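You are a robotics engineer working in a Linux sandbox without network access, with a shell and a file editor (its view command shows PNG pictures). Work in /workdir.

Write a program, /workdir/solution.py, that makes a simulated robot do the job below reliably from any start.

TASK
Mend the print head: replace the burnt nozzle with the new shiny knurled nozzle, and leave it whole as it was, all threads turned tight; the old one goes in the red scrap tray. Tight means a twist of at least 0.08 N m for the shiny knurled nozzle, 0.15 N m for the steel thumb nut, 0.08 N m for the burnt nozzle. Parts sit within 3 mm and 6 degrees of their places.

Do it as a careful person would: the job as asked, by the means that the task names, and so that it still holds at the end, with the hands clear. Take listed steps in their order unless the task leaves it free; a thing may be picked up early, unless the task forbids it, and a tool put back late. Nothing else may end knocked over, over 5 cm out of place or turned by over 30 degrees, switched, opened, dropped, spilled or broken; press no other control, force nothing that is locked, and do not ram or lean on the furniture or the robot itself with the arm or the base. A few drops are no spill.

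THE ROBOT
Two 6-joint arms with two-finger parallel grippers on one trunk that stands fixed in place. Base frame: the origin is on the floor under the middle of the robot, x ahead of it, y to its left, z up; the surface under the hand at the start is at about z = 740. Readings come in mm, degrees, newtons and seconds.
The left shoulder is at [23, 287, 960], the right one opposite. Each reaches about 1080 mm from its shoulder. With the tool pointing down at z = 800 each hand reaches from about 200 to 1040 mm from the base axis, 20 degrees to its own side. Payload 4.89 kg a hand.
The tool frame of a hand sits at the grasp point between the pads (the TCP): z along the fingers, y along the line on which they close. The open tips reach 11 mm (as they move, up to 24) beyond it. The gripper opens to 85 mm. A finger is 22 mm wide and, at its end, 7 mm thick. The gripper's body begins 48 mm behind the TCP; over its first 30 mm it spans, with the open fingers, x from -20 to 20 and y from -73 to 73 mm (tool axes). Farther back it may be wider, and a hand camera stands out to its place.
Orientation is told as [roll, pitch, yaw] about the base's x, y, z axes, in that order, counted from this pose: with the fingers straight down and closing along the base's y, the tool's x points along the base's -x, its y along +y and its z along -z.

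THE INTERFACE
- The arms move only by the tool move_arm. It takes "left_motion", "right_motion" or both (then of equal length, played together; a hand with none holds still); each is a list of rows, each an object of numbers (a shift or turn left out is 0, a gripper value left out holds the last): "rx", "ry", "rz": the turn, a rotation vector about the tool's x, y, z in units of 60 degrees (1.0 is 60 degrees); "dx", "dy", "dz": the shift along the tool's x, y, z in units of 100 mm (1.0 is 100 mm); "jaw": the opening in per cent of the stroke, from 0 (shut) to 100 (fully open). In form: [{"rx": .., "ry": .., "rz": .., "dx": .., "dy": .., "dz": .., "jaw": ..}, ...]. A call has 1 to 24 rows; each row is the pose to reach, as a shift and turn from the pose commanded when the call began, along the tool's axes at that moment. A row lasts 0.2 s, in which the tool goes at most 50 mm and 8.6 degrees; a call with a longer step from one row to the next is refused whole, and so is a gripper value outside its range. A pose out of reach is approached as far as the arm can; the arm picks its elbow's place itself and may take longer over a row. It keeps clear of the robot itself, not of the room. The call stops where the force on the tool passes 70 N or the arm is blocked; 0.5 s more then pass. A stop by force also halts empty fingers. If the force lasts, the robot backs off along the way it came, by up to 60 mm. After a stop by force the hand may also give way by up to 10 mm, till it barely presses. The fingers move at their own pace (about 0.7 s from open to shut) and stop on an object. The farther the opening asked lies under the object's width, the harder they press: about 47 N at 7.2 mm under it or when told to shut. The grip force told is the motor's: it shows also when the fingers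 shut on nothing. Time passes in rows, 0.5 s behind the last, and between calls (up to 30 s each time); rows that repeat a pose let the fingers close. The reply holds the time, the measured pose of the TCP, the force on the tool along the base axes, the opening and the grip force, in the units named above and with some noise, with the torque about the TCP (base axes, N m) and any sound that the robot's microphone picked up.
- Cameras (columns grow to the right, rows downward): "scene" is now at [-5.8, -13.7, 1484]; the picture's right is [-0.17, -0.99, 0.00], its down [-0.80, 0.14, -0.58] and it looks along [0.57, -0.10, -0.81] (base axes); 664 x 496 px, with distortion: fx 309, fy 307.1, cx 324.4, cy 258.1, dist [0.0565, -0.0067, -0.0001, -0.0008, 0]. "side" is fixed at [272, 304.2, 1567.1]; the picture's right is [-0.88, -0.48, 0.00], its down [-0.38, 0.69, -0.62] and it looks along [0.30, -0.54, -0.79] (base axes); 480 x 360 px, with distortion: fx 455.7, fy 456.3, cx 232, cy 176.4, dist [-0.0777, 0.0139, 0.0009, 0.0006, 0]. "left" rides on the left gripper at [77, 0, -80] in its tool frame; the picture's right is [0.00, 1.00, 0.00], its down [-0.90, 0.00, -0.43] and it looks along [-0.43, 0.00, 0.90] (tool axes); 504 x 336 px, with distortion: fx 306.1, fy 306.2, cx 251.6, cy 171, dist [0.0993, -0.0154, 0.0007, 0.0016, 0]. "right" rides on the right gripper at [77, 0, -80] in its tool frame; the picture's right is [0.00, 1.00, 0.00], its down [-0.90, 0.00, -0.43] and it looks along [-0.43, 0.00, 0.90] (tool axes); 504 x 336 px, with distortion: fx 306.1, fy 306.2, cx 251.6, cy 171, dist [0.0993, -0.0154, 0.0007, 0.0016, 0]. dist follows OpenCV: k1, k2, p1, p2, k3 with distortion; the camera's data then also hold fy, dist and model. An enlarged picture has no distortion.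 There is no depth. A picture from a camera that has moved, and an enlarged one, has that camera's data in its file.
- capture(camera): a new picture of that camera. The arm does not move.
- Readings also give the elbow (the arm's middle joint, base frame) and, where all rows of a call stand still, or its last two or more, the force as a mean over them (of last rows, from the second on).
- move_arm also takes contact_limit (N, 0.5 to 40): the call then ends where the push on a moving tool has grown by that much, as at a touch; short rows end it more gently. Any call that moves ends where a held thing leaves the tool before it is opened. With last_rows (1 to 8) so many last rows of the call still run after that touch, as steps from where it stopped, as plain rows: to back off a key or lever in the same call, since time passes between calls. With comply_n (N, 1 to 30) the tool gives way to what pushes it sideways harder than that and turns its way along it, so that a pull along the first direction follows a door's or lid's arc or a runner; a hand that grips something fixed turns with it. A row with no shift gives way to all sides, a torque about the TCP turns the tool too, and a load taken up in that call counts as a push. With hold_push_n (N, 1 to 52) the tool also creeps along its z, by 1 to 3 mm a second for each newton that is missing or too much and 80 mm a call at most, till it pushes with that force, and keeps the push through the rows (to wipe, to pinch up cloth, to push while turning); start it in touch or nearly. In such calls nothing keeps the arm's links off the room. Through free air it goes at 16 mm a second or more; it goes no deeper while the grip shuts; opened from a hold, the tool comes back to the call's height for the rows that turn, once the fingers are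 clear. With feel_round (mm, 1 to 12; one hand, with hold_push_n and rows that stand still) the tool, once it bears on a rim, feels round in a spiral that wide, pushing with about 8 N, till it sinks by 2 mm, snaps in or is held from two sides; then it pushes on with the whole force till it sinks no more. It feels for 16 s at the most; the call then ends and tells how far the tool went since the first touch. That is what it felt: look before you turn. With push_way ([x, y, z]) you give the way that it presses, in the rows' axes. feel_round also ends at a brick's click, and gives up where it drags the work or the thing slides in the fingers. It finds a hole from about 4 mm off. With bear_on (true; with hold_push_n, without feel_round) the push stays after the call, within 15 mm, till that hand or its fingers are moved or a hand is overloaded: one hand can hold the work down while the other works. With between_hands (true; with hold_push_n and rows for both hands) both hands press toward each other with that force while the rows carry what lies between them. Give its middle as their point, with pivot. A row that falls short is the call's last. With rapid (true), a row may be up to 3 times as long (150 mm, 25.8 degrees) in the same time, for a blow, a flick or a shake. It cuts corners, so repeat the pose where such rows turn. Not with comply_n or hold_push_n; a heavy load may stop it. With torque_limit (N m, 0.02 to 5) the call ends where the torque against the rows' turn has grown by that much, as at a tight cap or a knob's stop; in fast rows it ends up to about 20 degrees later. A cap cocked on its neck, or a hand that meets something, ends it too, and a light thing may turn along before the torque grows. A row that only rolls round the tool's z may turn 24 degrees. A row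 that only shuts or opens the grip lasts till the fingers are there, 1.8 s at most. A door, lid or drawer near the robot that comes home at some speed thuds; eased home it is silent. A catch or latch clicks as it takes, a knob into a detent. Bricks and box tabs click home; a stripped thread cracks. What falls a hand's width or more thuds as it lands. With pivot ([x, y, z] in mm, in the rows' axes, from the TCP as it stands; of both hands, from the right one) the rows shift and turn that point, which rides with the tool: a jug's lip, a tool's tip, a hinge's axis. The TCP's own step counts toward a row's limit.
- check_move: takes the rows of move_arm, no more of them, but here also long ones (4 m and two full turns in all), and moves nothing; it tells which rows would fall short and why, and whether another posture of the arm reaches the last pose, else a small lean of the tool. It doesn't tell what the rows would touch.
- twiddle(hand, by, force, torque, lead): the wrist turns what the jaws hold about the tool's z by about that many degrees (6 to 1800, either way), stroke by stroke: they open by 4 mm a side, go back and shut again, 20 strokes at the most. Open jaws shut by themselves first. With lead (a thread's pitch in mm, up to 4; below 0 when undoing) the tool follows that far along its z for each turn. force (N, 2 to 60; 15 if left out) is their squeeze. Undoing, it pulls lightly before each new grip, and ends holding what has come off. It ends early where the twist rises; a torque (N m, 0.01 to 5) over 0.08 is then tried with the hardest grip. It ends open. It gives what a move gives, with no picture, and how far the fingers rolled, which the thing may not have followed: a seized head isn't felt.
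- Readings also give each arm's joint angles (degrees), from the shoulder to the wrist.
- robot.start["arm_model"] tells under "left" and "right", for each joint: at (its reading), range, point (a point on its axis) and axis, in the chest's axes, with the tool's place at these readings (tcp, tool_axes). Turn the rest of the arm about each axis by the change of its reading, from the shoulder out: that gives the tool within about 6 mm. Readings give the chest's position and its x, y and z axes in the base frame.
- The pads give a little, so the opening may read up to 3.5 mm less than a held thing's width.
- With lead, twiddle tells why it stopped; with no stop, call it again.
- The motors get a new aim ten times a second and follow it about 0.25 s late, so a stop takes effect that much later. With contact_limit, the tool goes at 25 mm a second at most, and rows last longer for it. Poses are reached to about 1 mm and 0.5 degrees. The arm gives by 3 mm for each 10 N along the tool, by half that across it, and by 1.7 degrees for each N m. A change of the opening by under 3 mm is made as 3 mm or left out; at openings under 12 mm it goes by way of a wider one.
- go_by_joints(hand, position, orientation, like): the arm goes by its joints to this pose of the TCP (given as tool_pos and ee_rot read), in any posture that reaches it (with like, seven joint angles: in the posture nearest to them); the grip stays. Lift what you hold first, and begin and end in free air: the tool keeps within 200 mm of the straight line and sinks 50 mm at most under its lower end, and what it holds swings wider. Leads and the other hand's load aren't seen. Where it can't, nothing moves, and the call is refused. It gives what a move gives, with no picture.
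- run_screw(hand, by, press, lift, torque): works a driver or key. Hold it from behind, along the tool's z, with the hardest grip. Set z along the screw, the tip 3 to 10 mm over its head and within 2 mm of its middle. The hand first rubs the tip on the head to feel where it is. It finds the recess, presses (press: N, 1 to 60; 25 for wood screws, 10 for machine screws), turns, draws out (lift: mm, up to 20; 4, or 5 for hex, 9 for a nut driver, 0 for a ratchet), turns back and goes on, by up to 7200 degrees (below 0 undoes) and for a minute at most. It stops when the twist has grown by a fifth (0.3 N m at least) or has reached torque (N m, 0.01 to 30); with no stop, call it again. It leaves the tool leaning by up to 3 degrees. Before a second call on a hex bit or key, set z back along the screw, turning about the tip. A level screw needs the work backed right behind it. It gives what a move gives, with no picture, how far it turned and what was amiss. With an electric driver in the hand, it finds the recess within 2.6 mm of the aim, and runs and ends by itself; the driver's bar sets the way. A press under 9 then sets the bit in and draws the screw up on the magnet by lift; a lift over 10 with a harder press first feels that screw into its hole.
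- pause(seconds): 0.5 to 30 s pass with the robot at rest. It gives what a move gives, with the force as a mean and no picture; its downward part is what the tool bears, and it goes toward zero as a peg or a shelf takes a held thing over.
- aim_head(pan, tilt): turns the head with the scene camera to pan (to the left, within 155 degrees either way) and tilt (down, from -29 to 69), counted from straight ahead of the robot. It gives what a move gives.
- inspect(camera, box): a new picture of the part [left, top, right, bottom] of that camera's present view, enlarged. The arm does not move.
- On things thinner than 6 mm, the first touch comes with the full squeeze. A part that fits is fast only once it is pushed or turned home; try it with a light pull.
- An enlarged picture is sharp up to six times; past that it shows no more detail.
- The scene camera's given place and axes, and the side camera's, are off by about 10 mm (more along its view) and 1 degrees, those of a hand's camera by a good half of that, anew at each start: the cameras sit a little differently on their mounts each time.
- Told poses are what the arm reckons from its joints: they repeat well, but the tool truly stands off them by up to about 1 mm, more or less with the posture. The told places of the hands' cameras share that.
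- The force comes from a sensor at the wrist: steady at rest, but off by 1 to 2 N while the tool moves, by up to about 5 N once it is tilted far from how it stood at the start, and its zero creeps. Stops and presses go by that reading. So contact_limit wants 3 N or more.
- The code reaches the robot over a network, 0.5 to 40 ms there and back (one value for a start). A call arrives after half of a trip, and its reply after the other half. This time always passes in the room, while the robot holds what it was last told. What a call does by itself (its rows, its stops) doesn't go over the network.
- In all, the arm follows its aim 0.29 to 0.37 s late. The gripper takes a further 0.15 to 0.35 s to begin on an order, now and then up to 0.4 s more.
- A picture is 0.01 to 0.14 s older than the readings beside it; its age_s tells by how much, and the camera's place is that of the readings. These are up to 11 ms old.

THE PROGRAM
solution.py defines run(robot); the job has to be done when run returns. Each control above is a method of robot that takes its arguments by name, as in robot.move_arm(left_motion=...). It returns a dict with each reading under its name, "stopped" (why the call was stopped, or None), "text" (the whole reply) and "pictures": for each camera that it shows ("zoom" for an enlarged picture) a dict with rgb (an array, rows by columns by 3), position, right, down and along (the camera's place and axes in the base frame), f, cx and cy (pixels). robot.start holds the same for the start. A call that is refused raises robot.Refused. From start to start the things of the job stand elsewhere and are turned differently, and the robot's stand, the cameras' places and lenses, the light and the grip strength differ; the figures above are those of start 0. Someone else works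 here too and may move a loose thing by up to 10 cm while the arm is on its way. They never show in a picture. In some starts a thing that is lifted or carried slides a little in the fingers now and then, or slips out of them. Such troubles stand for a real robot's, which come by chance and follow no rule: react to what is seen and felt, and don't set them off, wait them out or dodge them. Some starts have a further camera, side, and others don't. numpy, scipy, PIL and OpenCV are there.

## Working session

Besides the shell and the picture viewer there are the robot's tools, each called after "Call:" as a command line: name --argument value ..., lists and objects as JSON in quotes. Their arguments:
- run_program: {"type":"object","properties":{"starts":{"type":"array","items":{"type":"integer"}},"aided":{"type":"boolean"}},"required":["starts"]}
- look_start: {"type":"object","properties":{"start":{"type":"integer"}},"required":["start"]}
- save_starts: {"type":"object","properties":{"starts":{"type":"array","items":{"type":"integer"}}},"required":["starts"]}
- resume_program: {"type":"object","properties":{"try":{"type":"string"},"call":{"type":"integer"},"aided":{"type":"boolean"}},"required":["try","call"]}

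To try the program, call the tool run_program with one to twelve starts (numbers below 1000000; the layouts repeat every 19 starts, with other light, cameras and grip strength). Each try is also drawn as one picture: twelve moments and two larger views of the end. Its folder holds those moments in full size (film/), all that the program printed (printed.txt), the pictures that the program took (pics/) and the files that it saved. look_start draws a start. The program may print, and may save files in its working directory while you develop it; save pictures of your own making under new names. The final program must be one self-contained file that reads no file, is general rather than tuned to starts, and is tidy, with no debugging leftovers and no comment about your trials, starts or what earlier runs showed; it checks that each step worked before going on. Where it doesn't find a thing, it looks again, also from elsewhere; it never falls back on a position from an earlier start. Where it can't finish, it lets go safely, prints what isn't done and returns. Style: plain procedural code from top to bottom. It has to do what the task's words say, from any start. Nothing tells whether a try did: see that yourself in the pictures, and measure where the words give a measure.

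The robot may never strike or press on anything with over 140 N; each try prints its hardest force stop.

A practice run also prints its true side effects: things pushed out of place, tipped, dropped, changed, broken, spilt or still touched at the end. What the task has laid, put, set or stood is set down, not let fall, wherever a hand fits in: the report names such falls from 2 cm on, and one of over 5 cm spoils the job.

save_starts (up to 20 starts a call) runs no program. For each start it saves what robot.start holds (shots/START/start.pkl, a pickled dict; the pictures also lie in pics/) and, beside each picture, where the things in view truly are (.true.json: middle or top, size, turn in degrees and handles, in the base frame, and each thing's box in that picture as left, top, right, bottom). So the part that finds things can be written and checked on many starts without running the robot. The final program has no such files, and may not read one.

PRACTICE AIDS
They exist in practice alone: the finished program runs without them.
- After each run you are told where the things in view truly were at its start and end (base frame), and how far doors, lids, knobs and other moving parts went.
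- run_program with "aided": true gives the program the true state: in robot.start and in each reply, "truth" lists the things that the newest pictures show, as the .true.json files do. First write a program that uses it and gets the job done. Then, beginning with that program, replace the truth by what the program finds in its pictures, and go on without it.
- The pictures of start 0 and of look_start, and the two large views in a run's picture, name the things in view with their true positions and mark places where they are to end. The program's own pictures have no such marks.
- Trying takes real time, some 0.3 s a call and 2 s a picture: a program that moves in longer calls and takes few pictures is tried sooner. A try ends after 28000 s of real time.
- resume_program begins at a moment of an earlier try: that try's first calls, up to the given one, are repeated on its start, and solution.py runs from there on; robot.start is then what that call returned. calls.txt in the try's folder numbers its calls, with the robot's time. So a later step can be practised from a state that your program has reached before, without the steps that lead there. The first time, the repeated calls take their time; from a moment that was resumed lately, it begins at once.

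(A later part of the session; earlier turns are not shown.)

```bash
cd /workdir && cat p/1_shapes.py p/2_*.py
```

```text
"""Mend the print head with the left arm: nut, duct, sock and burnt nozzle off; new nozzle, sock, duct and nut on.

Lengths are in mm, angles in degrees. A pose is a pair (place, frame). The hand frame has its origin at the TCP,
x pointing away from the hand's camera, y along the closing line and z from the fingers to the wrist;
its orientation is given as angles (yaw, roll, lean).
"""
import itertools
from types import SimpleNamespace

import cv2
import numpy as np
from scipy import ndimage
from scipy.optimize import least_squares
from scipy.spatial.transform import Rotation

S = SimpleNamespace()  # what the program knows so far
UP = np.array([0., 0., 1.])
TOOL = np.diag([-1., 1., -1.])  # the tool's axes in the hand frame


class Trouble(Exception):
    """A step could not be done."""


# ---------------------------------------------------------------- geometry

def way(angle):
    return np.array([np.cos(np.radians(angle)), np.sin(np.radians(angle)), 0.])


def heading(vector):
    return np.degrees(np.arctan2(vector[1], vector[0]))


def near(angle, middle):
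    return middle + (angle - middle + 180) % 360 - 180


def apart(a, b):
    """Distance as seen from above."""
    return np.linalg.norm((a - b)[..., :2], axis=-1)


def turned(rotation):
    return Rotation.from_rotvec(rotation, degrees=True).as_matrix()


def framed(yaw, roll=0, lean=0):
    return Rotation.from_euler('ZXY', [yaw, roll, lean], degrees=True).as_matrix()


def tilt_of(frame):
    return np.degrees(np.arccos(np.clip(frame[2, 2], -1, 1)))


def pitch_of(frame):
    """How far the frame's z axis is swung about y."""
    return np.degrees(np.arctan2(frame[0, 2], frame[2, 2]))


def circle(radius, z, x=0.):
    turn = np.arange(40) * np.pi / 20
    return np.c_[x + radius * np.cos(turn), radius * np.sin(turn), np.full(40, z)]


def lathe(*profile):
    """Convex pieces of a round body, from points (radius, z) of its profile."""
    return [np.vstack([circle(*a), circle(*b)]) for a, b in zip(profile, profile[1:]) if b[1] > a[1]]


def block(x0, x1, y, z0, z1):
    return np.array([(x, side * y, z) for x in (x0, x1) for side in (-1, 1) for z in (z0, z1)], float)


def rounded(x, y, radius, z):
    """A rectangle of half-sizes x and y with round corners."""
    points = circle(radius, z)
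    return points + np.sign(points + 1e-6) * [x - radius, y - radius, 0]


# ---------------------------------------------------------------- the things
# A part has its origin in the middle of the cylinder that is gripped, with z up as it sits on the head.
#   solids, rims, under: its convex pieces, and the edges that show on its top and on its underside
#   weights: how much the three tones count for its edges;  colour: bounds of its tones against the table's
#   rests: roll, lean and height of its origin for each way it can lie;  seat: that height when it is in place
#   width, opening: the jaws on it and clear of it;  depth: how far the finger tips go past its origin on its seat
#   rise: how high it is lifted to clear its seat;  loose: how high it may stand when put on, before it is made fast
#   tight: the twist in N m that makes its thread tight;  pose: where it was last known to be

STUD = 54.  # from the head's axis to the stud, which lies along the head's -x
NUT = SimpleNamespace(
    name='thumb nut', solids=lathe((7, -9), (7, -4.3), (10.5, -4.3), (10.5, 4.8), (9.5, 6)),
    rims=[circle(9.53, 6.1), circle(3.17, 6)], under=[circle(7, -9), circle(3.17, -9)],
    weights=(1, 1, 1), colour=[(-0.35, 0.15), (-0.3, 0.55), (-3, 3)],
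    rests=[(0, 0, 9), (0, 180, 6), (0, 90, 11)], seat=88.,
    width=22.1, opening=32, depth=1.5, rise=11, loose=8, tight=0.15, pose=None)
DUCT = SimpleNamespace(
    name='cooling duct',
    solids=lathe((20, -11), (20, 6.7), (17.5, 10)) + [block(-33, -15, 9, -11, 0), block(-50, -30, 9.2, -11, -6),
                                                      np.vstack([circle(11.4, z, -STUD) for z in (-11, -6)])],
    rims=[circle(13.6, 9.6), circle(3.2, -6, -STUD)], under=[circle(16.3, -11), circle(3.9, -11, -STUD)],
    weights=(1, 1, 0.3), colour=[(0, 0.9), (-1.5, 0.05), (-3, 3)],
    rests=[(0, 0, 11), (0, 180, 10), (90, 0, 20), (-90, 0, 20), (0, 90, 20)], seat=85.,
    width=40., opening=54, depth=5., rise=33, loose=3, tight=None, pose=None)
SOCK = SimpleNamespace(
    name='silicone sock', solids=lathe((15, -12), (15, -9), (13.15, -9), (13.15, 10.5), (4.25, 13.3)),
    rims=[circle(4.25, 13.3)], under=[circle(15, -12)],
    weights=(1, 1, 0.4), colour=[(-3, -0.25), (0.25, 3), (-3, 3)],
    rests=[(0, 0, 12), (0, 180, 13.3), (0, 94, 14)], seat=90.,
    width=25.9, opening=42, depth=4., rise=29, loose=8, tight=None, pose=None)
NEW = SimpleNamespace(
    name='new nozzle',
    solids=lathe((2.1, -20.5), (2.85, -19.5), (2.85, -4.5), (7.4, -4.5), (7.4, 5), (3.4, 5), (3.4, 7.9), (0.6, 12)),
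    rims=[], under=[], weights=(1, 1, 0.25), colour=[(0, 0.9), (-3, -0.3), (-3, 3)],
    rests=[(0, 90, 7.3), (0, 134, 8.8), (0, 0, 20.5)], seat=94.5,
    width=14.7, opening=26, depth=3.5, rise=16, loose=8, tight=0.08, pose=None)
OLD = SimpleNamespace(**dict(vars(NEW), name='burnt nozzle', weights=(1, 1, 1),
                             colour=[(-0.3, 0.6), (-0.3, 0.5), (-4, -0.4)]))
TRAY = SimpleNamespace(
    name='scrap tray', solids=[np.vstack([rounded(41, 36, 7, -12), rounded(42.5, 37.5, 8.5, 11.4)])],
    rims=[rounded(39.7, 34.7, 5.7, 12)], under=[], weights=(1, 1, 0.3), colour=[(0.1, 3), (-0.15, 1), (-3, 3)],
    rests=[(0, 0, 12)], pose=None)
PARTS = [NUT, DUCT, SOCK, OLD, NEW]
NOZZLES = [OLD, NEW]

# The fixed head, with its origin on the table: plate, body, fan box, heater boss and stud.
HEAD = SimpleNamespace(solids=[block(-83, 37, 40, 0, 5), block(-66, -20, 13, 0, 74), *lathe((29, 0), (29, 74)),
                               *lathe((9.5, 74), (9.5, 90)), block(-STUD - 3, -STUD + 3, 3, 74, 90)], pose=None)
# The circles on top of the whole head, on its axis and on the stud, and all that shows of it from above.
MARK_LEVEL = 97.
MARKS = [SimpleNamespace(solids=[], rims=[circle(4.25, 6.4), circle(13.15, 3.5)], weights=(1, 1, 0.7)),
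         SimpleNamespace(solids=[], rims=[circle(3.17, -3), circle(9.53, -2.8)], weights=(1, 1, 1))]
WHOLE = SimpleNamespace(solids=[piece + DUCT.seat * UP for piece in DUCT.solids], weights=(1, 1, 0.5),
                        rims=[rim + [x, 0, MARK_LEVEL] for mark, x in zip(MARKS, (0, -STUD)) for rim in mark.rims])


# ---------------------------------------------------------------- fitting shapes to pictures

def camera_of(picture):
    """Place and axes of the camera, with the error of its mount (a shift and a turn) taken in."""
    frame = np.array([picture['right'], picture['down'], picture['along']], float)
    return picture['position'] + S.mount_error[:3] @ frame, turned(S.mount_error[3:]) @ frame


def project(picture, points):
    eye, frame = camera_of(picture)
    seen = (points - eye) @ frame.T
    x, y = seen[..., 0] / seen[..., 2], seen[..., 1] / seen[..., 2]
    k1, k2, p1, p2, k3 = picture.get('dist', np.zeros(5))
    r2 = np.minimum(x * x + y * y, 3)
    gain = 1 + r2 * (k1 + r2 * (k2 + r2 * k3))
    u = x * gain + 2 * p1 * x * y + p2 * (r2 + 2 * x * x)
    v = y * gain + p1 * (r2 + 2 * y * y) + 2 * p2 * x * y
    return np.stack([picture['cx'] + picture['f'] * u, picture['cy'] + picture.get('fy', picture['f']) * v], -1)


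def on_level(picture, pixel, z):
    """The point at height z that a pixel shows."""
    eye, frame = camera_of(picture)
    lens = np.array([[picture['f'], 0, picture['cx']], [0, picture.get('fy', picture['f']), picture['cy']], [0, 0, 1.]])
    flat = cv2.undistortPoints(np.array([[pixel]], float), lens, np.array(picture.get('dist', np.zeros(5)), float))
    ray = np.append(flat.ravel(), 1) @ frame
    return eye + ray * (z - eye[2]) / ray[2]


def pixels_per_mm(picture, place):
    eye, frame = camera_of(picture)
    return picture['f'] / ((place - eye) @ frame[2])


def tones(picture, blur=0.7):
    """Logarithms of red to green, of blue to green, and of green."""
    level = np.log(cv2.GaussianBlur(picture['rgb'].astype(np.float32), (0, 0), blur) + 12)
    return np.dstack([level[..., 0] - level[..., 1], level[..., 2] - level[..., 1], level[..., 1]])


def slopes(picture, shape, scale, blur):
    """The change of tone per mm, along the rows and then along the columns."""
    tone = tones(picture, max(0.7, blur * scale)) * np.float32(shape.weights)
    return np.dstack(np.gradient(tone, axis=(1, 0))) * scale


def across(gradient, normals):
    return np.linalg.norm(gradient[..., :3] * normals[..., :1] + gradient[..., 3:] * normals[..., 1:], axis=-1)


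def outline(picture, shape, pose):
    """Points of the shape that show as edges, and their normals in the picture."""
    place, frame = pose
    facing = (camera_of(picture)[0] - place) @ frame[:, 2] > 0
    loops = []
    for piece in shape.solids + (shape.rims if facing else shape.under):
        pixels = project(picture, place + piece @ frame.T)
        order = cv2.convexHull(pixels.astype(np.float32), returnPoints=False).ravel()
        side = np.roll(pixels[order], -1, 0) - pixels[order]
        normal = side[:, ::-1] * [1, -1] / np.linalg.norm(side, axis=1, keepdims=True).clip(1e-9)
        loops.append((piece[order], pixels[order], normal))
    points, normals = [], []
    for i, (corners, _, normal) in enumerate(loops):
        side = np.roll(corners, -1, 0) - corners
        length = np.r_[0, np.cumsum(np.linalg.norm(side, axis=1))]
        at = np.interp(np.arange(0.3, length[-1], 0.9), length, np.arange(len(length)))
        edge = at.astype(int)
        spots = corners[edge] + side[edge] * (at - edge)[:, None]
        outside = project(picture, place + spots @ frame.T) + 1.5 * normal[edge]
        free = np.ones(len(spots), bool)
        for j, (_, other, outward) in enumerate(loops[:len(shape.solids)]):
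            if j != i and i < len(shape.solids):
                free &= (outside @ outward.T - (other * outward).sum(1)).max(1) > 0
        points.append(spots[free])
        normals.append(normal[edge][free])
    return np.vstack(points), np.vstack(normals)


def search(picture, shape, poses, span):
    """The score and pose of the best match among these poses, each slid level by up to span."""
    scale = pixels_per_mm(picture, poses[0][0])
    shrink = min(1., 2.2 / scale)
    gradient = cv2.resize(slopes(picture, shape, scale, 0.45), None, fx=shrink, fy=shrink)
    wide = int(span * scale * shrink) + 1
    answers = []
    for angle in range(0, 180, 15):
        along, other = across(gradient, way(angle)[:2]), across(gradient, way(angle + 90)[:2])
        answers.append(np.pad((along - other).clip(0) / (along + 0.12), 2 * wide + 1))
    best = (0, poses[0])
    for place, frame in poses:
        points, normals = outline(picture, shape, (place, frame))
        pixels = np.rint((project(picture, place + points @ frame.T) + 0.5) * shrink - 0.5).astype(int) + wide + 1
        total = np.zeros((2 * wide + 1, 2 * wide + 1), np.float32)
        for (u, v), normal in zip(pixels.clip(0), normals):
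            window = answers[round(heading(normal) / 15) % 12][v:v + 2 * wide + 1, u:u + 2 * wide + 1]
            if window.shape == total.shape:
                total += window / len(points)
        if total.max() > best[0]:
            row, column = np.unravel_index(total.argmax(), total.shape)
            pixel = project(picture, place) + (np.array([column, row]) - wide) / shrink
            best = (total.max(), (on_level(picture, pixel, place[2]), frame))
    return best


def edges(picture, shape, pose, span):
    """For each point of the outline: its normal, the pixel of the edge within span of it, and how clear that is."""
    scale = pixels_per_mm(picture, pose[0])
    points, normals = outline(picture, shape, pose)
    pixels = project(picture, pose[0] + points @ pose[1].T)
    steps = np.linspace(-span, span, 41)
    probes = (pixels[:, None] + normals[:, None] * steps[:, None] * scale).astype(np.float32)
    gradient = slopes(picture, shape, scale, 0.18)
    gradient = np.dstack([cv2.remap(gradient[..., k], probes, None, cv2.INTER_LINEAR) for k in range(6)])
    strength = across(gradient, normals[:, None])
    clear = (strength - across(gradient, normals[:, None, ::-1] * [1, -1])).clip(0) / (strength + 0.2)
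    peak = (strength >= np.roll(strength, 1, 1)) & (strength >= np.roll(strength, -1, 1))
    peak[:, [0, -1]] = False
    best = np.arange(len(points)), (peak * clear * strength ** 0.3 * np.exp(-0.5 * (steps / span) ** 2)).argmax(1)
    return points, normals / scale, probes[best], clear[best] * peak[best]


def shifted(pose, change):
    return pose[0] + change[:3], turned(change[3:]) @ pose[1]


def misses(picture, pose, found):
    points, normals, pixels, _ = found
    return ((project(picture, pose[0] + points @ pose[1].T) - pixels) * normals).sum(1)


def refine(pictures, shape, pose, freedom):
    """The quality (0 to 1) and pose of the closest fit; freedom holds the likely shifts and turns about x, y, z."""
    def residue(amount):
        trial = shifted(pose, amount * freedom)
        return np.concatenate([misses(picture, trial, each) for picture, each in zip(pictures, found)])

    amount = np.zeros(6)
    for span in (2., 1.2, 0.7):
        found = [edges(picture, shape, shifted(pose, amount * freedom), span) for picture in pictures]
        clear = np.concatenate([each[3] for each in found])
        amount = least_squares(lambda a: np.r_[residue(a) * clear * 4 / span, a], amount, loss='cauchy').x
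    return np.mean(clear * (np.abs(residue(amount)) < 0.45)), shifted(pose, amount * freedom)


def painted(size, corners):
    """A mask of the convex hull of these pixels."""
    mask = np.zeros(size[:2], np.uint8)
    return cv2.fillConvexPoly(mask, cv2.convexHull(np.rint(corners.clip(-2000, 2000)).astype(np.int32)), 1) > 0


def silhouette(picture, solids, pose):
    return np.any([painted(picture['rgb'].shape, project(picture, pose[0] + piece @ pose[1].T)) for piece in solids], 0)


def coloured_like(thing, tone):
    low, high = np.array(thing.colour).T + S.table_tone
    return ((low <= tone) & (tone <= high)).all(-1)
```

```bash
cd /workdir && cat p/3_*.py p/4_*.py
```

```text
# ---------------------------------------------------------------- moving the hand

SHOULDER = np.array([60., 420., 0.])  # under the left arm's first joint
SAFE = 160  # the height above the table at which the hand, and what it holds, clears the head


def act(control, **arguments):
    reply = getattr(S.robot, control)(**arguments)
    if 'left_tool_pos' in reply:
        S.now = reply
    return reply


def tcp():
    return np.array(S.now['left_tool_pos'], float)


def hand_frame():
    return Rotation.from_euler('xyz', S.now['left_ee_rot'], degrees=True).as_matrix()


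def jaw_width():
    return S.now['left_gripper_width']


def tip_reach(width):
    """How far the finger tips lie beyond the TCP at this opening."""
    return np.interp(width, [22, 28, 35, 45, 60, 85], [23.9, 23.4, 22.8, 21.4, 18.6, 10.5])


def middle_yaw(place):
    """The yaw at which the last joint is in the middle of its range, with the hand over this place."""
    return heading(place - SHOULDER) + np.degrees(np.arcsin(min(1, 134 / apart(place, SHOULDER))))


def wrist_yaw(yaw, place):
    """This yaw as the last joint can take it."""
    return near(yaw, middle_yaw(place))


def take_bearings(share=1.):
    """Bring the pose that the next rows count from toward the measured one."""
    angles = Rotation.from_matrix(hand_frame()).as_euler('ZXY', degrees=True)
    S.aim = S.aim + share * (tcp() - S.aim)
    S.angles = S.angles + share * near(angles - S.angles, 0)


def rows_along(path, **grip):
    """The rows of a call that leads through these poses, each a place and angles."""
    rows, base, last = [], framed(*S.angles) @ TOOL, np.zeros(3)
    for pose in path:
        turn = Rotation.from_matrix(base.T @ framed(*pose[3:]) @ TOOL).as_rotvec(degrees=True)
        if np.linalg.norm(turn - last) > 180:
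            turn *= 1 - 360 / np.linalg.norm(turn)
        numbers, last = np.r_[(pose[:3] - S.aim) @ base / 100, turn / 60].tolist(), turn
        rows.append(dict(zip(('dx', 'dy', 'dz', 'rx', 'ry', 'rz'), numbers), **grip))
    return rows


def move(place, angles=None, jaw=None, step=40, **options):
    """Go straight to a pose, by at most step mm a row. Tells whether a touch stopped it."""
    start = np.r_[S.aim, S.angles]
    change = np.r_[place, S.angles if angles is None else angles] - start
    count = int(max(np.linalg.norm(change[:3]) / step, np.linalg.norm(change[3:]) / 8)) + 1
    path = [start + change * min(1, (i + 1) / count) for i in range(count + 1)]
    grip = {} if jaw is None else {'jaw': jaw / 0.85}
    for first in range(0, len(path), 21):
        stretch = path[first:first + 21]
        reply = act('move_arm', left_motion=rows_along(stretch, **grip), **options)
        S.aim, S.angles = stretch[-1][:3], stretch[-1][3:]
        if reply['stopped'] or 'out of reach' in reply['text']:
            take_bearings()
            if 'as much as was asked' in reply['text']:
                return True
            raise Trouble(reply['stopped'] or 'a pose was out of reach')
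    take_bearings(0.4)
    return False


def jaws(opening):
    act('move_arm', left_motion=[{'jaw': opening / 0.85}])


def station(place, yaw, height):
    """Place and angles of the upright hand at this height, as near to this place and yaw as the arm allows."""
    reach = np.interp(height, [SAFE, 380], [890, 810])
    place = SHOULDER + (place - SHOULDER) * min(1, reach / apart(place, SHOULDER))
    middle = middle_yaw(place)
    return np.r_[place[:2], S.table + height], [np.clip(near(yaw, middle), middle - 168, middle + 168), 0, 0]


def over(place):
    """The point from which the leaning hand comes down to a place."""
    return np.r_[place[:2], min(place[2] + 50, S.table + SAFE)]


def travel(place, yaw, height=SAFE, jaw=None):
    """Rise clear of the table and go over a place, with the hand upright."""
    if S.aim[2] < S.table + SAFE - 3 or abs(S.angles[2]) > 8:
        move(over(S.aim))
        move(*station(S.aim, S.angles[0], SAFE))
    move(*station(place, yaw, height), jaw)


def come_down(place, angles):
    """Lean the hand that stands over a place and lower it there. Tells whether the way was free."""
    leaning = np.r_[place[:2], min(over(place)[2], S.aim[2])]
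    angles = [wrist_yaw(angles[0], place), *angles[1:]]
    return not (move(leaning, angles, contact_limit=15) or move(place, contact_limit=15))


def approach(place, angles, jaw):
    travel(place, angles[0], jaw=jaw)
    return come_down(place, angles)


def first_in_reach(options):
    """The best option that the arm can approach; each begins with its score and the hand's place and angles."""
    for option in sorted(options, key=lambda option: -option[0]):
        place, angles = option[1], [wrist_yaw(option[2][0], option[1]), *option[2][1:]]
        above = over(place + 38 * framed(*angles)[:, 2] + 20 * UP)
        path = np.linspace(np.r_[S.aim, S.angles], np.r_[station(place, angles[0], SAFE)], 6)[1:]
        path = [*path, np.r_[above, angles], np.r_[place, angles]]
        if 'fall short' not in act('check_move', left_motion=rows_along(path))['text']:
            return option
    raise Trouble('the place is out of reach')


def twist(**arguments):
    """Turn what is between the jaws, stroke by stroke. Tells why it stopped, if it did."""
    reply = act('twiddle', hand='left', **arguments)
    joints = S.now['left_joint angles']
    S.angles[0] = joints[6] - joints[0]
    take_bearings()
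    return reply['stopped'] or ''


def from_hand(picture):
    """A picture of the hand's camera, placed by the tool's told pose, so that eye and fingers agree."""
    placed = {key: hand_frame() @ vector for key, vector in S.mount.items()}
    return {**picture, **placed, 'position': tcp() + placed['position']}


def wide_picture():
    return from_hand(act('capture', camera='left')['pictures']['left'])


def close_up(place, half):
    """An enlarged picture that reaches half mm each way from this place."""
    camera = from_hand(S.camera)
    size = np.array(camera['rgb'].shape[1::-1])
    reach = np.minimum(max(28, half * pixels_per_mm(camera, place)) * np.array([1.5, 1]), size / 2)
    middle = np.clip(project(camera, place), reach, size - reach)
    box = np.r_[middle - reach, middle + reach].astype(int).tolist()
    return from_hand(act('inspect', camera='left', box=box)['pictures']['zoom'])


# ---------------------------------------------------------------- the map of the table

CELL = 2.
BRINK = 1  # the height given to what lies beyond the table's edge: no place for a part, but not in the hand's way
SPAN = np.arange(-340, 341, CELL)
GRID = np.stack(np.meshgrid(SPAN, SPAN, [0.]), -1)[:, :, 0]  # the map's cells, from the foot of the head's axis


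def cells():
    return HEAD.pose[0] + GRID


def footprint(points):
    return painted(GRID.shape, ((points - HEAD.pose[0])[:, :2] - SPAN[0]) / CELL)


def laid_on_table(picture, lowest_row, height):
    """The picture's tones on the map's cells; not a number where the head or the fingers hide them."""
    tone = tones(picture, 1.)
    hidden = silhouette(picture, HEAD.solids[1:], HEAD.pose)
    for part in PARTS:
        if part.pose and on_seat(part, part.pose):
            hidden |= silhouette(picture, part.solids, part.pose)
    hidden[int(lowest_row):] = True
    tone[ndimage.binary_dilation(hidden, iterations=3, border_value=1)] = np.nan
    pixels = project(picture, cells() + height * UP).astype(np.float32)
    return cv2.remap(tone, pixels, None, cv2.INTER_LINEAR, borderValue=(np.nan,) * 3)


def map_table(views):
    """Find the bare table, the colours on it, and how high the unknown things on it may be."""
    rough = []
    for picture, lowest_row in views:
        red, blue, level = np.moveaxis(laid_on_table(picture, lowest_row, 0), 2, 0)
        even = ndimage.gaussian_filter([4 * red + 2.2 * blue, 1.2 * blue, 0.8 * level], (0, 0.8, 0.8), truncate=2)
        rough.append(3 * np.linalg.norm(np.gradient(even, axis=(1, 2)), axis=(0, 1)))
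    rough = np.ma.masked_invalid(rough)
    smooth = np.ma.median(rough, 0).filled(1) < 0.21
    labels = ndimage.label(CELL * ndimage.distance_transform_edt(smooth & (rough.max(0).filled(1) < 0.27)) > 12)[0]
    core = np.isin(labels, labels[apart(GRID, 0 * UP) < 100]) & (labels > 0)
    if not core.any():
        raise Trouble('no bare table is in sight')
    S.bare = ndimage.binary_dilation(core, iterations=14, mask=smooth)
    S.colours = np.array([laid_on_table(*view, 8) for view in views])
    if S.first_bare is None:
        S.first_bare, S.table_tone = S.bare, np.nanmedian(S.colours[:, S.bare], (0, 1))
    depth = CELL * ndimage.distance_transform_edt(~S.bare)
    behind = (GRID @ HEAD.pose[1][:, 1] < -120) & ~ndimage.binary_fill_holes(S.bare)  # where the leaflet stands
    tallest = np.select([behind, footprint(cells()[S.bare])], [270, 75], BRINK)
    S.clutter = np.minimum(18 + 3 * depth, tallest) * (depth > CELL)
    for thing in [HEAD, TRAY] + PARTS:
        if thing.pose:
            explain(thing)


def survey(centre):
    """Map the table from four pictures taken high over a place."""
    views = []
    for yaw in sorted((-135, -45, 45, 135), reverse=bool(S.angles[0] > middle_yaw(centre))):
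        yaw += middle_yaw(centre)
        travel(centre + 30 * way(yaw), yaw, 300, jaw=None if S.held else 85)
        picture = wide_picture()
        tips = tcp() + hand_frame() @ [-13, 0, -tip_reach(jaw_width()) - (15 if S.held else 0)]
        views.append((picture, project(picture, tips)[1]))
    map_table(views)


def distance_from(thing):
    """How far each cell lies from a known thing."""
    place, frame = thing.pose
    covered = np.any([footprint(place + piece @ frame.T) for piece in thing.solids], 0)
    return CELL * ndimage.distance_transform_edt(~covered)


def explain(thing):
    """Take a known thing out of the clutter, whose heights are only guessed."""
    S.clutter[(distance_from(thing) < 12) & (S.clutter > BRINK)] = 0


def heights(without):
    """How high things stand on each cell, leaving one thing out."""
    height = S.clutter.copy()
    for thing in [TRAY, HEAD] + PARTS:
        if thing.pose and thing is not without:
            place, frame = thing.pose
            for piece in thing.solids:
                points = place + piece @ frame.T
                height = np.maximum(height, footprint(points) * (points[:, 2].max() - S.table))
            if thing is TRAY:
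                height[footprint(place + TRAY.rims[0] @ frame.T)] = 4
    return height


def room_around(height):
    """How far each cell lies from the nearest thing."""
    return CELL * ndimage.distance_transform_edt(height == 0)


def obstacles(height, place):
    """Points on the tops and sides of what stands around a place, closer together near it."""
    foot = ndimage.minimum_filter(height, 5)[::2, ::2]
    tops = (cells() + height[..., None] * UP)[::2, ::2]
    chosen = apart(tops, place) < 150
    chosen[::4, ::4] = True
    standing = (tops[..., 2] - S.table).clip(0) * chosen
    return np.vstack([tops[standing - down > np.maximum(foot - 1, 0)] - down * UP for down in range(0, 120, 12)])


def clearance(points, place, angles, opening):
    """The least gap between the hand at this pose and these points. The table counts only where it is very near."""
    half, frame = opening / 2, framed(*angles)
    boxes = [(-11, 11, half + 8, -24, -5), (-13, 13, half + 15, -5, 4), (-14, 14, half + 22, 4, 13),
             (-20, 20, half + 32, 13, 32), (-20, 20, 67, 32, 82), (-45, 45, 45, 82, 380), (-102, -20, 25, 58, 110)]
    local = (points - place) @ frame
    gap = 6 * min((place + block(*box) @ frame.T)[:, 2].min() - S.table for box in boxes[3:])
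    for x0, x1, y, z0, z1 in boxes:
        out = np.abs(local - [(x0 + x1) / 2, 0, (z0 + z1) / 2]) - [(x1 - x0) / 2, y, (z1 - z0) / 2]
        gap = (np.linalg.norm(out.clip(0), axis=1) + out.max(1).clip(None, 0)).min(initial=gap)
    return gap
```

```bash
cd /workdir && cat p/5_*.py
```

```text
# ---------------------------------------------------------------- finding the head

def head_sightings(picture):
    """Places where the picture shows a small round blue patch; those near the robot and next to orange come first."""
    red, blue, _ = np.moveaxis(tones(picture, 0.6), 2, 0)
    blueness = blue - red
    labels, count = ndimage.label(blueness > np.maximum(0.25, 0.3 * ndimage.maximum_filter(blueness, 9)))
    found = []
    for label in range(1, count + 1):
        pixels = np.argwhere(labels == label)[:, ::-1]
        place = on_level(picture, pixels.mean(0), S.table + 100)
        scale, size = pixels_per_mm(picture, place), np.ptp(pixels, axis=0).max() + 1
        in_reach = 350 < place[0] < 850 and -300 < place[1] < 500
        if in_reach and 14 * scale < size < 48 * scale and len(pixels) > 0.25 * size ** 2:
            around = ndimage.binary_dilation(labels == label, iterations=int(8 * scale) + 2)
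            orange = np.percentile(-blueness[around], 90)
            found.append((apart(place, 0 * UP) - 400 * min(orange, 0.8), place))
    return [place for _, place in sorted(found, key=lambda each: each[0])]


def outlooks():
    """Wide pictures of the table, from ever new places."""
    yield act('capture', camera='scene')['pictures']['scene']
    for place in np.array([(500, 200), (700, 200), (700, -100), (500, -100)], float):
        travel(place, 0, 380)
        yield wide_picture()
    for pan in (25, -25):
        act('aim_head', pan=pan, tilt=50)
        yield act('capture', camera='scene')['pictures']['scene']


def find_head():
    """Find the head and the way its duct points, from a height that clears all that is on the table."""
    for outlook in outlooks():
        for guess in head_sightings(outlook)[:3]:
            travel(guess, S.angles[0], 340, jaw=85)
            for place in head_sightings(wide_picture()):
                if apart(place, guess) < 70:
                    picture = close_up(place, 75)
                    poses = [(np.r_[place[:2], S.table], framed(yaw)) for yaw in range(0, 360, 3)]
                    foot, frame = search(picture, WHOLE, poses, 10)[1]
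                    poses = [(foot + z * UP, framed(yaw) @ frame) for yaw in range(-6, 7) for z in range(-20, 21, 5)]
                    score, (foot, frame) = search(picture, WHOLE, poses, 10)
                    if score > 0.36:
                        HEAD.pose = np.r_[foot[:2], S.table], frame
                        return
    raise Trouble('the print head is not in sight')


def calibrate(pictures, doubt):
    """Fit the error of the camera's mount and the head's pose to pictures of the circles on the head's top,
    which may show up to doubt mm from where they are expected."""
    def mark_poses(unknowns):
        S.mount_error = unknowns[:6]
        HEAD.pose = np.r_[unknowns[6:8], S.table], framed(unknowns[8])
        return [(HEAD.pose[0] + HEAD.pose[1] @ [x, 0, MARK_LEVEL], np.eye(3)) for _ in pictures for x in (0, -STUD)]

    def centre_errors(unknowns):
        poses = mark_poses(unknowns)
        return [(project(picture, pose[0]) - pixel) / 2 for (picture, _), pose, pixel in zip(pairs, poses, centres)]

    def edge_errors(unknowns):
        poses = mark_poses(unknowns)
        return [misses(picture, pose, each) * each[3] / 0.15 for (picture, _), pose, each in zip(pairs, poses, found)]

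    def solve(errors, unknowns, loss):
        return least_squares(lambda u: np.concatenate(errors(u) + [u[:3] / 6, u[3:6] / 0.6]), unknowns, loss=loss).x

    unknowns = np.r_[S.mount_error, HEAD.pose[0][:2], heading(HEAD.pose[1][:, 0])]
    pairs = [(picture, mark) for picture in pictures for mark in MARKS]
    centres = [project(picture, search(picture, mark, [pose], doubt)[1][0])
               for (picture, mark), pose in zip(pairs, mark_poses(unknowns))]
    for loss in ('soft_l1', 'cauchy'):
        unknowns = solve(centre_errors, unknowns, loss)
    for span in (1.2, 0.8, 0.6):
        found = [edges(picture, mark, pose, span) for (picture, mark), pose in zip(pairs, mark_poses(unknowns))]
        unknowns = solve(edge_errors, unknowns, 'cauchy')
    errors = [misses(picture, pose, each) for (picture, _), pose, each in zip(pairs, mark_poses(unknowns), found)]
    if np.median(np.abs(np.concatenate(errors))) > 0.26:
        raise Trouble('the pictures of the head do not agree')


def measure_head():
    """Measure the head from eight sides and by a touch on its nut, and map the table around it."""
    S.mount_error = np.zeros(6)
    find_head()
    pictures = []
    middle = HEAD.pose[0] + HEAD.pose[1] @ [-STUD / 2, 0, MARK_LEVEL]
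    for turn, side in ((135, 50), (45, -50), (-45, 50), (-135, -50)):
        yaw = middle_yaw(middle) + turn
        travel(middle + side * way(yaw + 90), yaw, 270)
        pictures.append(close_up(middle, 68))
    calibrate(pictures, 40)
    middle = HEAD.pose[0] + HEAD.pose[1] @ [-STUD / 2, 0, MARK_LEVEL]
    for turn, x in ((-90, 0), (-90, -STUD), (90, -STUD), (90, 0)):
        yaw = heading(HEAD.pose[1][:, 0]) + turn
        travel(HEAD.pose[0] + HEAD.pose[1] @ [x, 0, 0] + 12 * way(yaw), yaw)
        move(np.r_[S.aim[:2], S.table + 150])
        pictures.append(close_up(middle, 45))
    calibrate(pictures, 14)
    nut_top = seat_of(NUT)[0] + (6 + tip_reach(0)) * UP
    travel(nut_top, S.angles[0], jaw=0)
    move(nut_top + 15 * UP)
    if not move(nut_top - 15 * UP, step=1.5, contact_limit=4):
        raise Trouble('the nut was not felt')
    S.table += tcp()[2] - nut_top[2] + 0.2
    calibrate(pictures, 14)
    for part in (NUT, DUCT, SOCK, OLD):
        part.pose = seat_of(part)
    survey(HEAD.pose[0])


# ---------------------------------------------------------------- finding loose things

def seat_of(part):
    place, frame = HEAD.pose
    return place + frame @ [-STUD if part is NUT else 0, 0, part.seat], frame


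def on_seat(part, pose):
    """Whether it stands on its own place on the head, be it loosely."""
    seat = seat_of(part)[0]
    return apart(pose[0], seat) < 3 and -4 < pose[0][2] - seat[2] < 13 and tilt_of(pose[1]) < 15


def lowest_point(thing, pose):
    return (pose[0] + np.vstack(thing.solids) @ pose[1].T)[:, 2].min()


def bounds(thing, pose):
    """Middle and radius of a ball around it."""
    points = np.vstack(thing.solids)
    middle = (points.min(0) + points.max(0)) / 2
    return pose[0] + pose[1] @ middle, np.linalg.norm(points - middle, axis=1).max()


def looks_like(thing, picture, pose):
    """Whether the shape is filled with the thing's colour. Brass must also end there, as it is much like orange."""
    match = coloured_like(thing, tones(picture))
    outside = ndimage.distance_transform_edt(~silhouette(picture, thing.solids, pose)) / pixels_per_mm(picture, pose[0])
    inside, around = match[outside == 0], match[(outside > 1.5) & (outside < 5)]
    return around.size > 0 and inside.sum() > (0.35 + around.mean() * (thing is NEW)) * inside.size


def edged_all_round(thing, picture, pose):
    """How well the worse four of the outline's eight sectors lie on edges."""
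    found = edges(picture, thing, pose, 0.7)
    good = found[3] * (np.abs(misses(picture, pose, found)) < 0.45)
    sector = (heading((found[2] - project(picture, bounds(thing, pose)[0])).T) // 45 % 8).astype(int)
    return np.sort(np.bincount(sector, good, 8) / np.bincount(sector, minlength=8).clip(1))[:4].mean()


def plausible(thing, pose):
    """Whether it rests on its seat, on top of the head, or on the table, plate or tray and outside the head's body."""
    x, y, _ = (pose[0] - HEAD.pose[0]) @ HEAD.pose[1]
    level = lowest_point(thing, pose) - S.table
    if np.hypot(x, y) < 33 or (-70 < x < 0 and abs(y) < 17):
        return on_seat(thing, pose) or 71 < level < 98
    return -6 < level < 10


def examine(thing, place):
    """Look from two sides at a place on the surface under it. Gives the thing's pose if it is there."""
    radius = bounds(thing, (place, np.eye(3)))[1]
    height = max(SAFE, place[2] - S.table + 110, 4 * radius)
    facing = heading(place - HEAD.pose[0]) + (180 if apart(place, HEAD.pose[0]) < 110 else 0)
    if apart(place, station(place, 0, height)[0]) > 20:
        facing = heading(place - SHOULDER)
    yaws = sorted((facing - 45, facing + 45), key=lambda yaw: abs(wrist_yaw(yaw, place) - S.angles[0]))
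    travel(place, yaws[0], height, jaw=None if S.held else 85)
    first = close_up(place + 10 * UP, radius + 22)
    matches = []
    for roll, lean, level in thing.rests:
        round_top = thing not in (DUCT, TRAY) and lean % 180 == 0
        frames = [framed(yaw, roll, lean) for yaw in range(0, 1 if round_top else 180 if thing is TRAY else 360, 8)]
        poses = [(np.r_[(place - bounds(thing, (0, frame))[0])[:2], place[2] + level], frame) for frame in frames]
        score, pose = search(first, thing, poses, 24)
        if score > 0.2 and looks_like(thing, first, pose):
            matches.append((score, pose))
    if not matches:
        return None
    top_score, pose = max(matches, key=lambda match: match[0])
    travel(bounds(thing, pose)[0], yaws[1], height)
    second = close_up(pose[0], np.linalg.norm(np.vstack(thing.solids), axis=1).max() + 12)
    fits = []
    for score, (spot, frame) in matches:
        if score > 0.6 * top_score:
            poses = [(spot, frame @ framed(yaw)) for yaw in range(0, 360 if thing is DUCT else 1, 4)]
            poses = [pose for pose in poses if lowest_point(thing, pose) > place[2] - 12]
            other, frame = search(second, thing, poses, 12)[1]
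            eyes = camera_of(first)[0], camera_of(second)[0]
            rays = np.c_[spot - eyes[0], eyes[1] - other]
            crossing = eyes[0] + rays[:, 0] * np.linalg.lstsq(rays, eyes[1] - eyes[0], rcond=None)[0][0]
            fits.append(refine([first, second], thing, (crossing, frame), [2, 2, 2, 3, 3, 6]))
    for quality, pose in sorted(fits, key=lambda fit: -fit[0]):
        small = thing in (NUT, OLD, NEW) and not on_seat(thing, pose)
        if small and np.mean([edged_all_round(thing, picture, pose) for picture in (first, second)]) < 0.18:
            continue
        easily_mistaken = small and thing is not NUT and tilt_of(pose[1]) < 20
        if quality > (0.5 if not plausible(thing, pose) else 0.42 if easily_mistaken else 0.3):
            return pose
    return None


def still_there(thing):
    """Take another look from where the hand is, and touch up the thing's pose if it has stayed."""
    middle, radius = bounds(thing, thing.pose)
    quality, pose = refine([close_up(middle, radius + 6)], thing, thing.pose, [1, 1, 0, 0, 0, 2])
    if quality > 0.22:
        thing.pose = pose
    return quality > 0.22


def likely_places(thing):
    """Places on the map where a lone patch of the thing's size stands out; new, near and well coloured ones first."""
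    size = np.sqrt(footprint(HEAD.pose[0] + np.vstack(thing.solids) @ framed(0, *thing.rests[0][:2]).T).sum())
    seen = np.isfinite(S.colours[..., 0]).sum(0).clip(1)
    patch = coloured_like(thing, S.colours).sum(0) / seen * ~S.bare + 0.3 * (S.clutter > 0)
    for other in PARTS:
        if other.pose and other is not thing:
            patch[distance_from(other) < 7] = 0
    patch = ndimage.gaussian_filter(patch, size / 3) - ndimage.gaussian_filter(patch, size)
    found = []
    for cell in np.argwhere((patch == ndimage.maximum_filter(patch, int(size) + 4)) & (patch > 0.04)):
        place = cells()[tuple(cell)]
        distance = apart(cells(), place) / (CELL * size)
        lone = np.mean(S.clutter[(distance > 0.9) & (distance < 1.3)] == 0)
        new = S.first_bare[distance < 0.5].mean()
        if lone > 0.1:
            nearness = np.exp(-apart(place, HEAD.pose[0]) / 200)
            found.append((patch[tuple(cell)] * lone ** 2 * (1 + 3 * new) * nearness, place))
    return [place for _, place in sorted(found, key=lambda each: -each[0])]


def places_to_look(thing):
    """Where it was last, then where new surveys of an ever wider part of the table suggest, and on the head."""
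    if thing.pose:
        yield np.r_[bounds(thing, thing.pose)[0][:2], lowest_point(thing, thing.pose)]
    else:
        yield from likely_places(thing)[:3]
    for shift in ((0, 0), (0, -150), (-100, 70), (100, 70)):
        survey(HEAD.pose[0] + np.r_[shift, 0])
        yield from likely_places(thing)[:4]
        if shift == (0, 0) and thing.pose and thing is not TRAY:
            yield from (HEAD.pose[0] + HEAD.pose[1] @ [x, 0, 80] for x in (0, -30, -STUD))
            yield from (HEAD.pose[0] + HEAD.pose[1] @ [x, y, 5] for x in (-60, 10) for y in (-35, 35))
            if TRAY.pose:
                yield TRAY.pose[0] - 8 * UP


def locate(thing):
    for place in places_to_look(thing):
        pose = examine(thing, place)
        if pose:
            thing.pose = pose
            explain(thing)
            return pose
    raise Trouble(f'the {thing.name} is not in sight')
```

```bash
cd /workdir && cat p/6_*.py
```

```text
# ---------------------------------------------------------------- planning grips

LEANS = (0, -20, 20, -35, 35, 50, 60)


def fits(part, frame):
    """Whether a part that is turned like this in the hand can be put on the head."""
    if part in NOZZLES and abs(pitch_of(frame) + 90) < 15:
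        return abs(frame[1, 2]) < 0.1
    return tilt_of(frame) < 12 and (part is not DUCT or frame[0, 0] > 0.9)


def landing_lean(part, frame):
    """The lean at which a part that is turned like this in the hand lands best: a nozzle lying, the others upright.
    An overturned duct is raised, tab up, till it tips onto its side."""
    on_side = (103 * np.sign(frame[1, 1]),) if part is DUCT else (90, -90)
    pitches = (*on_side, 0) if part in NOZZLES else (0, *on_side, 180)
    leans = [near(pitch - pitch_of(frame), 0) for pitch in pitches]
    return np.clip(min(leans, key=lambda lean: max(-37 - lean, 0, lean - 63)), -37, 63)


def times_tried(angles, within):
    return sum(np.allclose(near(np.subtract(angles, tried), 0), 0, atol=within) for tried in S.tried)


def hold_from_above(part, deeper=0.):
    return (part.depth + deeper - tip_reach(part.width)) * UP


def hold_between(part, frame, leans):
    """Where a part's origin can lie deepest between the pads, with the tips off the table at these leans."""
    x, depth = np.meshgrid(np.arange(-8, 8.1, 0.25), np.arange(-2, 8.1, 0.25))
    free = np.ones(x.shape, bool)
    for lean, gap in zip(leans, (1, -1)):
        room = -lowest_point(part, (0, framed(0, 0, lean) @ frame)) - gap
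        free &= depth * way(lean)[0] + (11 - x * np.sign(lean)) * abs(way(lean)[1]) <= room
    best = np.where(free, np.minimum(depth, 11 - abs(x)) + 0.01 * x, -99).argmax()
    return np.array([x.flat[best], 0, depth.flat[best] - tip_reach(part.width)])


def grips(part, pose, height, leans=LEANS):
    """Ways to grip a part at this pose: score, the hand's place and angles, the part's pose in it, and its clearance.
    The jaws may close askew on a nozzle, which then mostly turns to lie square in them."""
    place, frame = pose
    if part is DUCT:
        yaws = [(heading(frame[:, 1]) + side, 0) for side in (-90, 90)]
    elif 20 < tilt_of(frame) < 160:
        skews = (0, -15, 15, -30, 30) if part in NOZZLES else (0,)
        yaws = [(heading(frame[:, 2]) + flip + skew, skew) for flip in (0, 180) for skew in skews]
    else:
        yaws = [(yaw, 0) for yaw in range(0, 360, 20)]
    points = obstacles(height, place)
    points = points[points[:, 2] > lowest_point(part, pose) + 3]
    for yaw, skew in yaws:
        turn = abs(near(yaw - middle_yaw(place), 0))
        for lean in leans:
            angles = (wrist_yaw(yaw, place), 0, lean)
            held = framed(yaw - skew, 0, lean).T @ frame
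            after = landing_lean(part, held)
            landed = framed(0, 0, after) @ held
            if tilt_of(held) < 12 and lean == 0:
                hold = hold_from_above(part, 4.5 if part is NUT else 0)
            else:
                hold = hold_between(part, held, (lean, after))
            hand = place - framed(*angles) @ hold
            gap = clearance(points, hand, angles, part.opening)
            score = min(gap, 10) + 10 * min(gap, 0) + 7 * fits(part, held) - 0.06 * abs(lean) - 0.25 * abs(skew)
            score -= 0.01 * turn + 50 * (turn > 165) + 8 * times_tried(angles, 8)
            if part not in NOZZLES and gap > 0:
                score += 0.5 * (tilt_of(frame) - tilt_of(landed))
            yield score, hand, angles, (hold, held), gap


def landing(part, place, angles, points):
    """Score, the hand's place and angles, and the part's pose for setting the held part down at a place."""
    frame = framed(*angles)
    origin = place - lowest_point(part, (0, frame @ S.held[1])) * UP
    hand = origin - frame @ S.held[0]
    gap = clearance(points[points[:, 2] > place[2] + 3], hand, angles, part.opening)
    effort = 0.02 * abs(wrist_yaw(angles[0], place) - S.angles[0]) + 0.03 * apart(hand, S.aim)
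    return 2 * min(gap, 15) + 10 * min(gap, 0) - effort, hand, angles, (origin, frame @ S.held[1])


def landings(part, lean, shun):
    """Ways to set the held part down near its seat and away from the table's edge, with room for a good grip on it,
    and at least shun mm from where it was taken."""
    height = heights(part)
    room = room_around(height)
    distance = apart(GRID, 0 * UP)
    regrip = not fits(part, S.held[1])
    cost = 0.03 * apart(cells(), S.aim) + (0.15 if part is NUT else 0.05) * apart(cells(), seat_of(part)[0])
    cost += 0.1 * (apart(cells(), SHOULDER) - 780).clip(0)
    cost += (0.2 if regrip else 0.1) * (130 - room_around(height == BRINK)).clip(0)
    cost += 0.5 * (distance - 125).clip(0) + 100 * (distance < (110 if regrip else 90))
    cost += 100 * (apart(cells(), part.pose[0]) < shun)
    cost += 0.4 * (part is not NEW) * (95 - apart(cells(), NEW.pose[0])).clip(0)
    for yaw in range(0, 360, 30):
        fit = room
        if part is DUCT:
            tab = framed(yaw, 0, lean) @ S.held[1] @ [-STUD, 0, 0]
            fit = np.minimum(room, 8 + ndimage.shift(room, -tab[1::-1] / CELL, order=0))
        merit = fit.clip(0, 50) - cost
        for side in (-1, 1):
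            cell = (merit + 8 * side * (GRID @ way(yaw)) / distance.clip(1)).argmax()
            place = cells().reshape(-1, 3)[cell]
            score, hand, angles, pose = landing(part, place, (yaw, 0, lean), obstacles(height, place))
            if regrip:
                leans = [0] if part in NOZZLES or tilt_of(pose[1]) < 20 else LEANS
                score += 2 * max(grip[0] + 20 * fits(part, grip[3][1]) for grip in grips(part, pose, height, leans))
            yield score + merit.flat[cell], hand, angles


# ---------------------------------------------------------------- taking and setting down
# S.part is the part in the hand and S.held its pose in the hand frame; both are None while the hand is empty.
# S.tried holds the hand's angles in the attempts at the present grip or landing.

def holding():
    return jaw_width() > 6 and S.now['left_finger_force'] > 2.5


def close_on(part):
    """Grip a part, no tighter than the full squeeze needs, and check its width; the sock gives in the grip."""
    jaws(part.width - 9)
    if not holding() or not -(10 if part is SOCK else 3) < jaw_width() - part.width < 4.5:
        raise Trouble(f'the jaws shut to {jaw_width():.0f} mm, not on the {part.name}')


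def check_hold():
    """See how the part lies in the hand. Tells whether it could be made out; the soft sock is taken on trust."""
    part, (place, frame) = S.part, S.held
    if not holding():
        raise Trouble(f'the {part.name} has slipped out')
    if part is SOCK:
        return True
    middle, radius = bounds(part, S.held)
    picture = {**close_up(tcp() + hand_frame() @ middle, radius + 4), **S.mount}
    quality, pose = refine([picture], part, S.held, [1.5, 0.5, 1, 1, 3, 3 if part is DUCT else 1])
    turns = [turned([0, 0, yaw]) @ turned([0, pitch, 0]) for pitch in range(-30, 31, 6)
             for yaw in (range(-9, 10, 3) if part is DUCT else [0])]
    start = search(picture, part, [(place, turn @ frame) for turn in turns], 7)[1]
    other_quality, other = refine([picture], part, start, [2, 0.5, 2, 2, 4, 3])
    if other_quality > quality + 0.06:
        quality, pose = other_quality, other
    if quality < 0.25:
        return False
    # One picture tells little about distance, so a shift is put down to a slide the way the part's weight pulls.
    ray, level = pose[0] - camera_of(picture)[0], hand_frame()[2, ::-1] * [1, 0, -1]
    slide = pose[0] - place - ray * ((pose[0] - place) @ level) / (ray @ level)
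    S.held = place + slide * (np.linalg.norm(slide) > 1.2), pose[1]
    return True


def reach_for_seated(part):
    """Bring the open jaws around a part that stands on its seat."""
    place = np.r_[seat_of(part)[0][:2], part.pose[0][2]] - hold_from_above(part)
    travel(place, heading(part.pose[1][:, 0]) if part is DUCT else middle_yaw(place), jaw=part.opening)
    move(place + 20 * UP)
    if move(place, step=4, contact_limit=8):
        raise Trouble(f'the fingers did not pass around the {part.name}')


def unscrew(part):
    """Turn a part off its thread, with the fingers sinking around it as it rises. Tells how far they have sunk."""
    start, sunk = S.aim, 0.
    for _ in range(6):
        if 'come off' in twist(by=-1800, force=20, lead=-1):
            return sunk
        back = np.clip(S.aim[2] - start[2], 0, 4.5 - sunk)
        move(np.r_[start[:2], S.aim[2] - back], S.angles * [1, 0, 0])
        sunk += back
    raise Trouble(f'the {part.name} has not come off its thread')


def pull_off(part):
    """Unscrew or pull a part from its seat and lift it clear."""
    reach_for_seated(part)
    hold = hold_from_above(part, unscrew(part) if part.tight else 0)
    close_on(part)
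    S.part, S.held = part, (hold, np.eye(3))
    clear = np.r_[S.aim[:2], seat_of(part)[0][2] + part.rise + 5 - hold[2]]
    if move(clear, step=4, **({} if part is SOCK else {'contact_limit': 25})):
        release()
        raise Trouble(f'the {part.name} still holds fast')


def pick_up(part):
    """Take a loose part, after a last look from just over it."""
    _, hand, angles, (hold, held), _ = first_in_reach(grips(part, part.pose, heights(part)))
    S.tried.append(angles)
    frame = framed(*angles)
    back = (min(bounds(part, part.pose)[1], 20) + 16) * frame[:, 2]
    if not approach(hand + back, angles, part.opening):
        raise Trouble(f'something is in the way to the {part.name}')
    if not still_there(part):
        raise Trouble(f'the {part.name} is no longer where it was')
    hand = part.pose[0] - frame @ hold
    move(hand + back)
    if move(hand, step=4, contact_limit=6) and np.linalg.norm(tcp() - hand) > 2:
        raise Trouble(f'the fingers did not pass around the {part.name}')
    hold = (part.pose[0] - tcp()) @ frame * [1, 0, 1]
    close_on(part)
    if jaw_width() > part.width + 1.2:  # it has not turned square
        held = frame.T @ part.pose[1]
    S.part, S.held, S.tried = part, (hold, held), []
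    move(S.aim + 10 * UP, step=5)
    move(S.aim + 25 * frame[:, 2])


def free_height(start, goal):
    """How high the upright hand, however it is turned, has to be to take the held part from one place to another."""
    distance = room_around(footprint(np.array([start, goal])))
    underside = np.interp(distance, [32, 39, 46, 57, 78, 113], [-24, -5, 4, 13, 32, 58], right=np.inf)
    radius = np.linalg.norm(np.vstack(S.part.solids), axis=1).max()
    underside[distance < radius + 16] = min(S.held[0][2] - radius, -24)
    return min((heights(S.part).clip(25) - underside).max() + 6, SAFE)


def carry(place, yaw, lowest=0):
    """Take the held part over a place, no higher than need be, and turn it at the lower end of its way."""
    here, there = free_height(S.aim, S.aim), max(free_height(place, place), lowest)
    between = max(free_height(S.aim, place), there)
    start, before = station(S.aim, S.angles[0], 0)[0], [S.angles[0], 0, 0]
    goal, after = station(place, yaw, 0)
    midway = after if here < there else before
    for spot, angles in ((np.r_[S.aim[:2], max(S.aim[2], S.table + here)], S.angles),
                         (start + here * UP, before), (start + here * UP, midway), (start + between * UP, midway),
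                         (goal + between * UP, midway), (goal + there * UP, midway), (goal + there * UP, after)):
        if np.linalg.norm(np.r_[spot - S.aim, angles - S.angles]) > 3:
            move(spot, angles, step=25)


def release():
    """Open the jaws from the part and draw them back along the fingers."""
    frame = hand_frame()
    S.part.pose = tcp() + frame @ S.held[0], frame @ S.held[1]
    jaws(S.part.opening + 3)
    S.part, S.held, S.tried = None, None, []
    move(S.aim + 30 * frame[:, 2])


def set_down(options):
    """Lower the held part in the best of these ways till it is felt to land, and let go of it."""
    for _ in range(4):
        _, hand, angles = first_in_reach([(each[0] - 60 * times_tried(each[2], 40), *each[1:]) for each in options])
        S.tried.append(angles)
        carry(hand, angles[0], hand[2] + 35 - S.table)
        if come_down(hand + 30 * UP, angles):
            move(np.r_[hand[:2], S.table], step=1.5, contact_limit=4)
        if tcp()[2] < hand[2] + 12:
            break
    release()


def set_aside(shun=0):
    carry(S.aim, S.angles[0])
    check_hold()
    set_down(list(landings(S.part, landing_lean(S.part, S.held[1]), shun)))


def topple_duct():
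    """Tip a duct that lies on its side onto its foot, with a brisk push against its upper rim."""
    place, frame = DUCT.pose
    push = way(heading(-frame[:, 2]))
    start = place - 32 * push + (13 + tip_reach(0)) * UP
    if approach(start + 15 * UP, (heading(push) + 90, 0, 0), 0) and not move(start, step=3, contact_limit=6):
        move(start + 46 * push, step=48)


def push_clear(part):
    """Push a part that is hemmed in toward more room, with the shut fingers, but not out toward the table's edge."""
    (place, frame), height = part.pose, heights(part)
    room, points, body, options = room_around(height), obstacles(height, place), np.vstack(part.solids) @ frame.T, []
    for angle in range(0, 360, 20):
        push = way(angle)
        behind = (body[np.abs(body @ way(angle + 90)) < 16] @ -push).max() + 3
        if behind > 30 or apart(place + 30 * push, HEAD.pose[0]) > max(apart(place, HEAD.pose[0]) + 5, 125):
            continue
        gain = np.mean([min(room.flat[apart(cells(), place + far * push).argmin()], 25) for far in (15, 30)])
        gain += min(max(grip[4] for grip in grips(part, (place + 30 * push, frame), height, [0])), 8)
        for turn, lean, level in itertools.product((0, 90, 180, 270), (0, -20, 20), (3, 8)):
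            angles = (wrist_yaw(angle + turn, place), 0, lean)
            tips = np.r_[place[:2], S.table + level + abs(lean) / 5] - (behind + (8 if turn % 180 else 12)) * push
            hand = tips + tip_reach(0) * framed(*angles)[:, 2]
            gap = min(clearance(points, hand + far * push, angles, 0) for far in (0, 15, 30))
            effort = 0.1 * abs(lean) + 0.3 * level + 50 * (abs(angles[0] - middle_yaw(place)) > 165)
            options.append((gain + 10 * min(gap, 1.5) - effort, hand, angles, push))
    _, hand, angles, push = first_in_reach(options)
    if approach(hand + 35 * UP, angles, 0) and not move(hand, step=3, contact_limit=5):
        move(hand + 33 * push, step=3, contact_limit=6)
        move(S.aim - 3 * push)


def hemmed_in(part):
    return max(grips(part, part.pose, heights(part)), key=lambda grip: grip[0])[4] < 0


def take(part):
    """Get hold of a part where it was last seen, after making it lie so that the fingers can pass around it."""
    if on_seat(part, part.pose):
        return pull_off(part)
    if hemmed_in(part):
        survey(part.pose[0])
    for _ in range(3):
        if part is DUCT and 50 < tilt_of(part.pose[1]) < 130:
            topple_duct()
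        elif hemmed_in(part):
            push_clear(part)
        else:
            break
        locate(part)
    pick_up(part)
```

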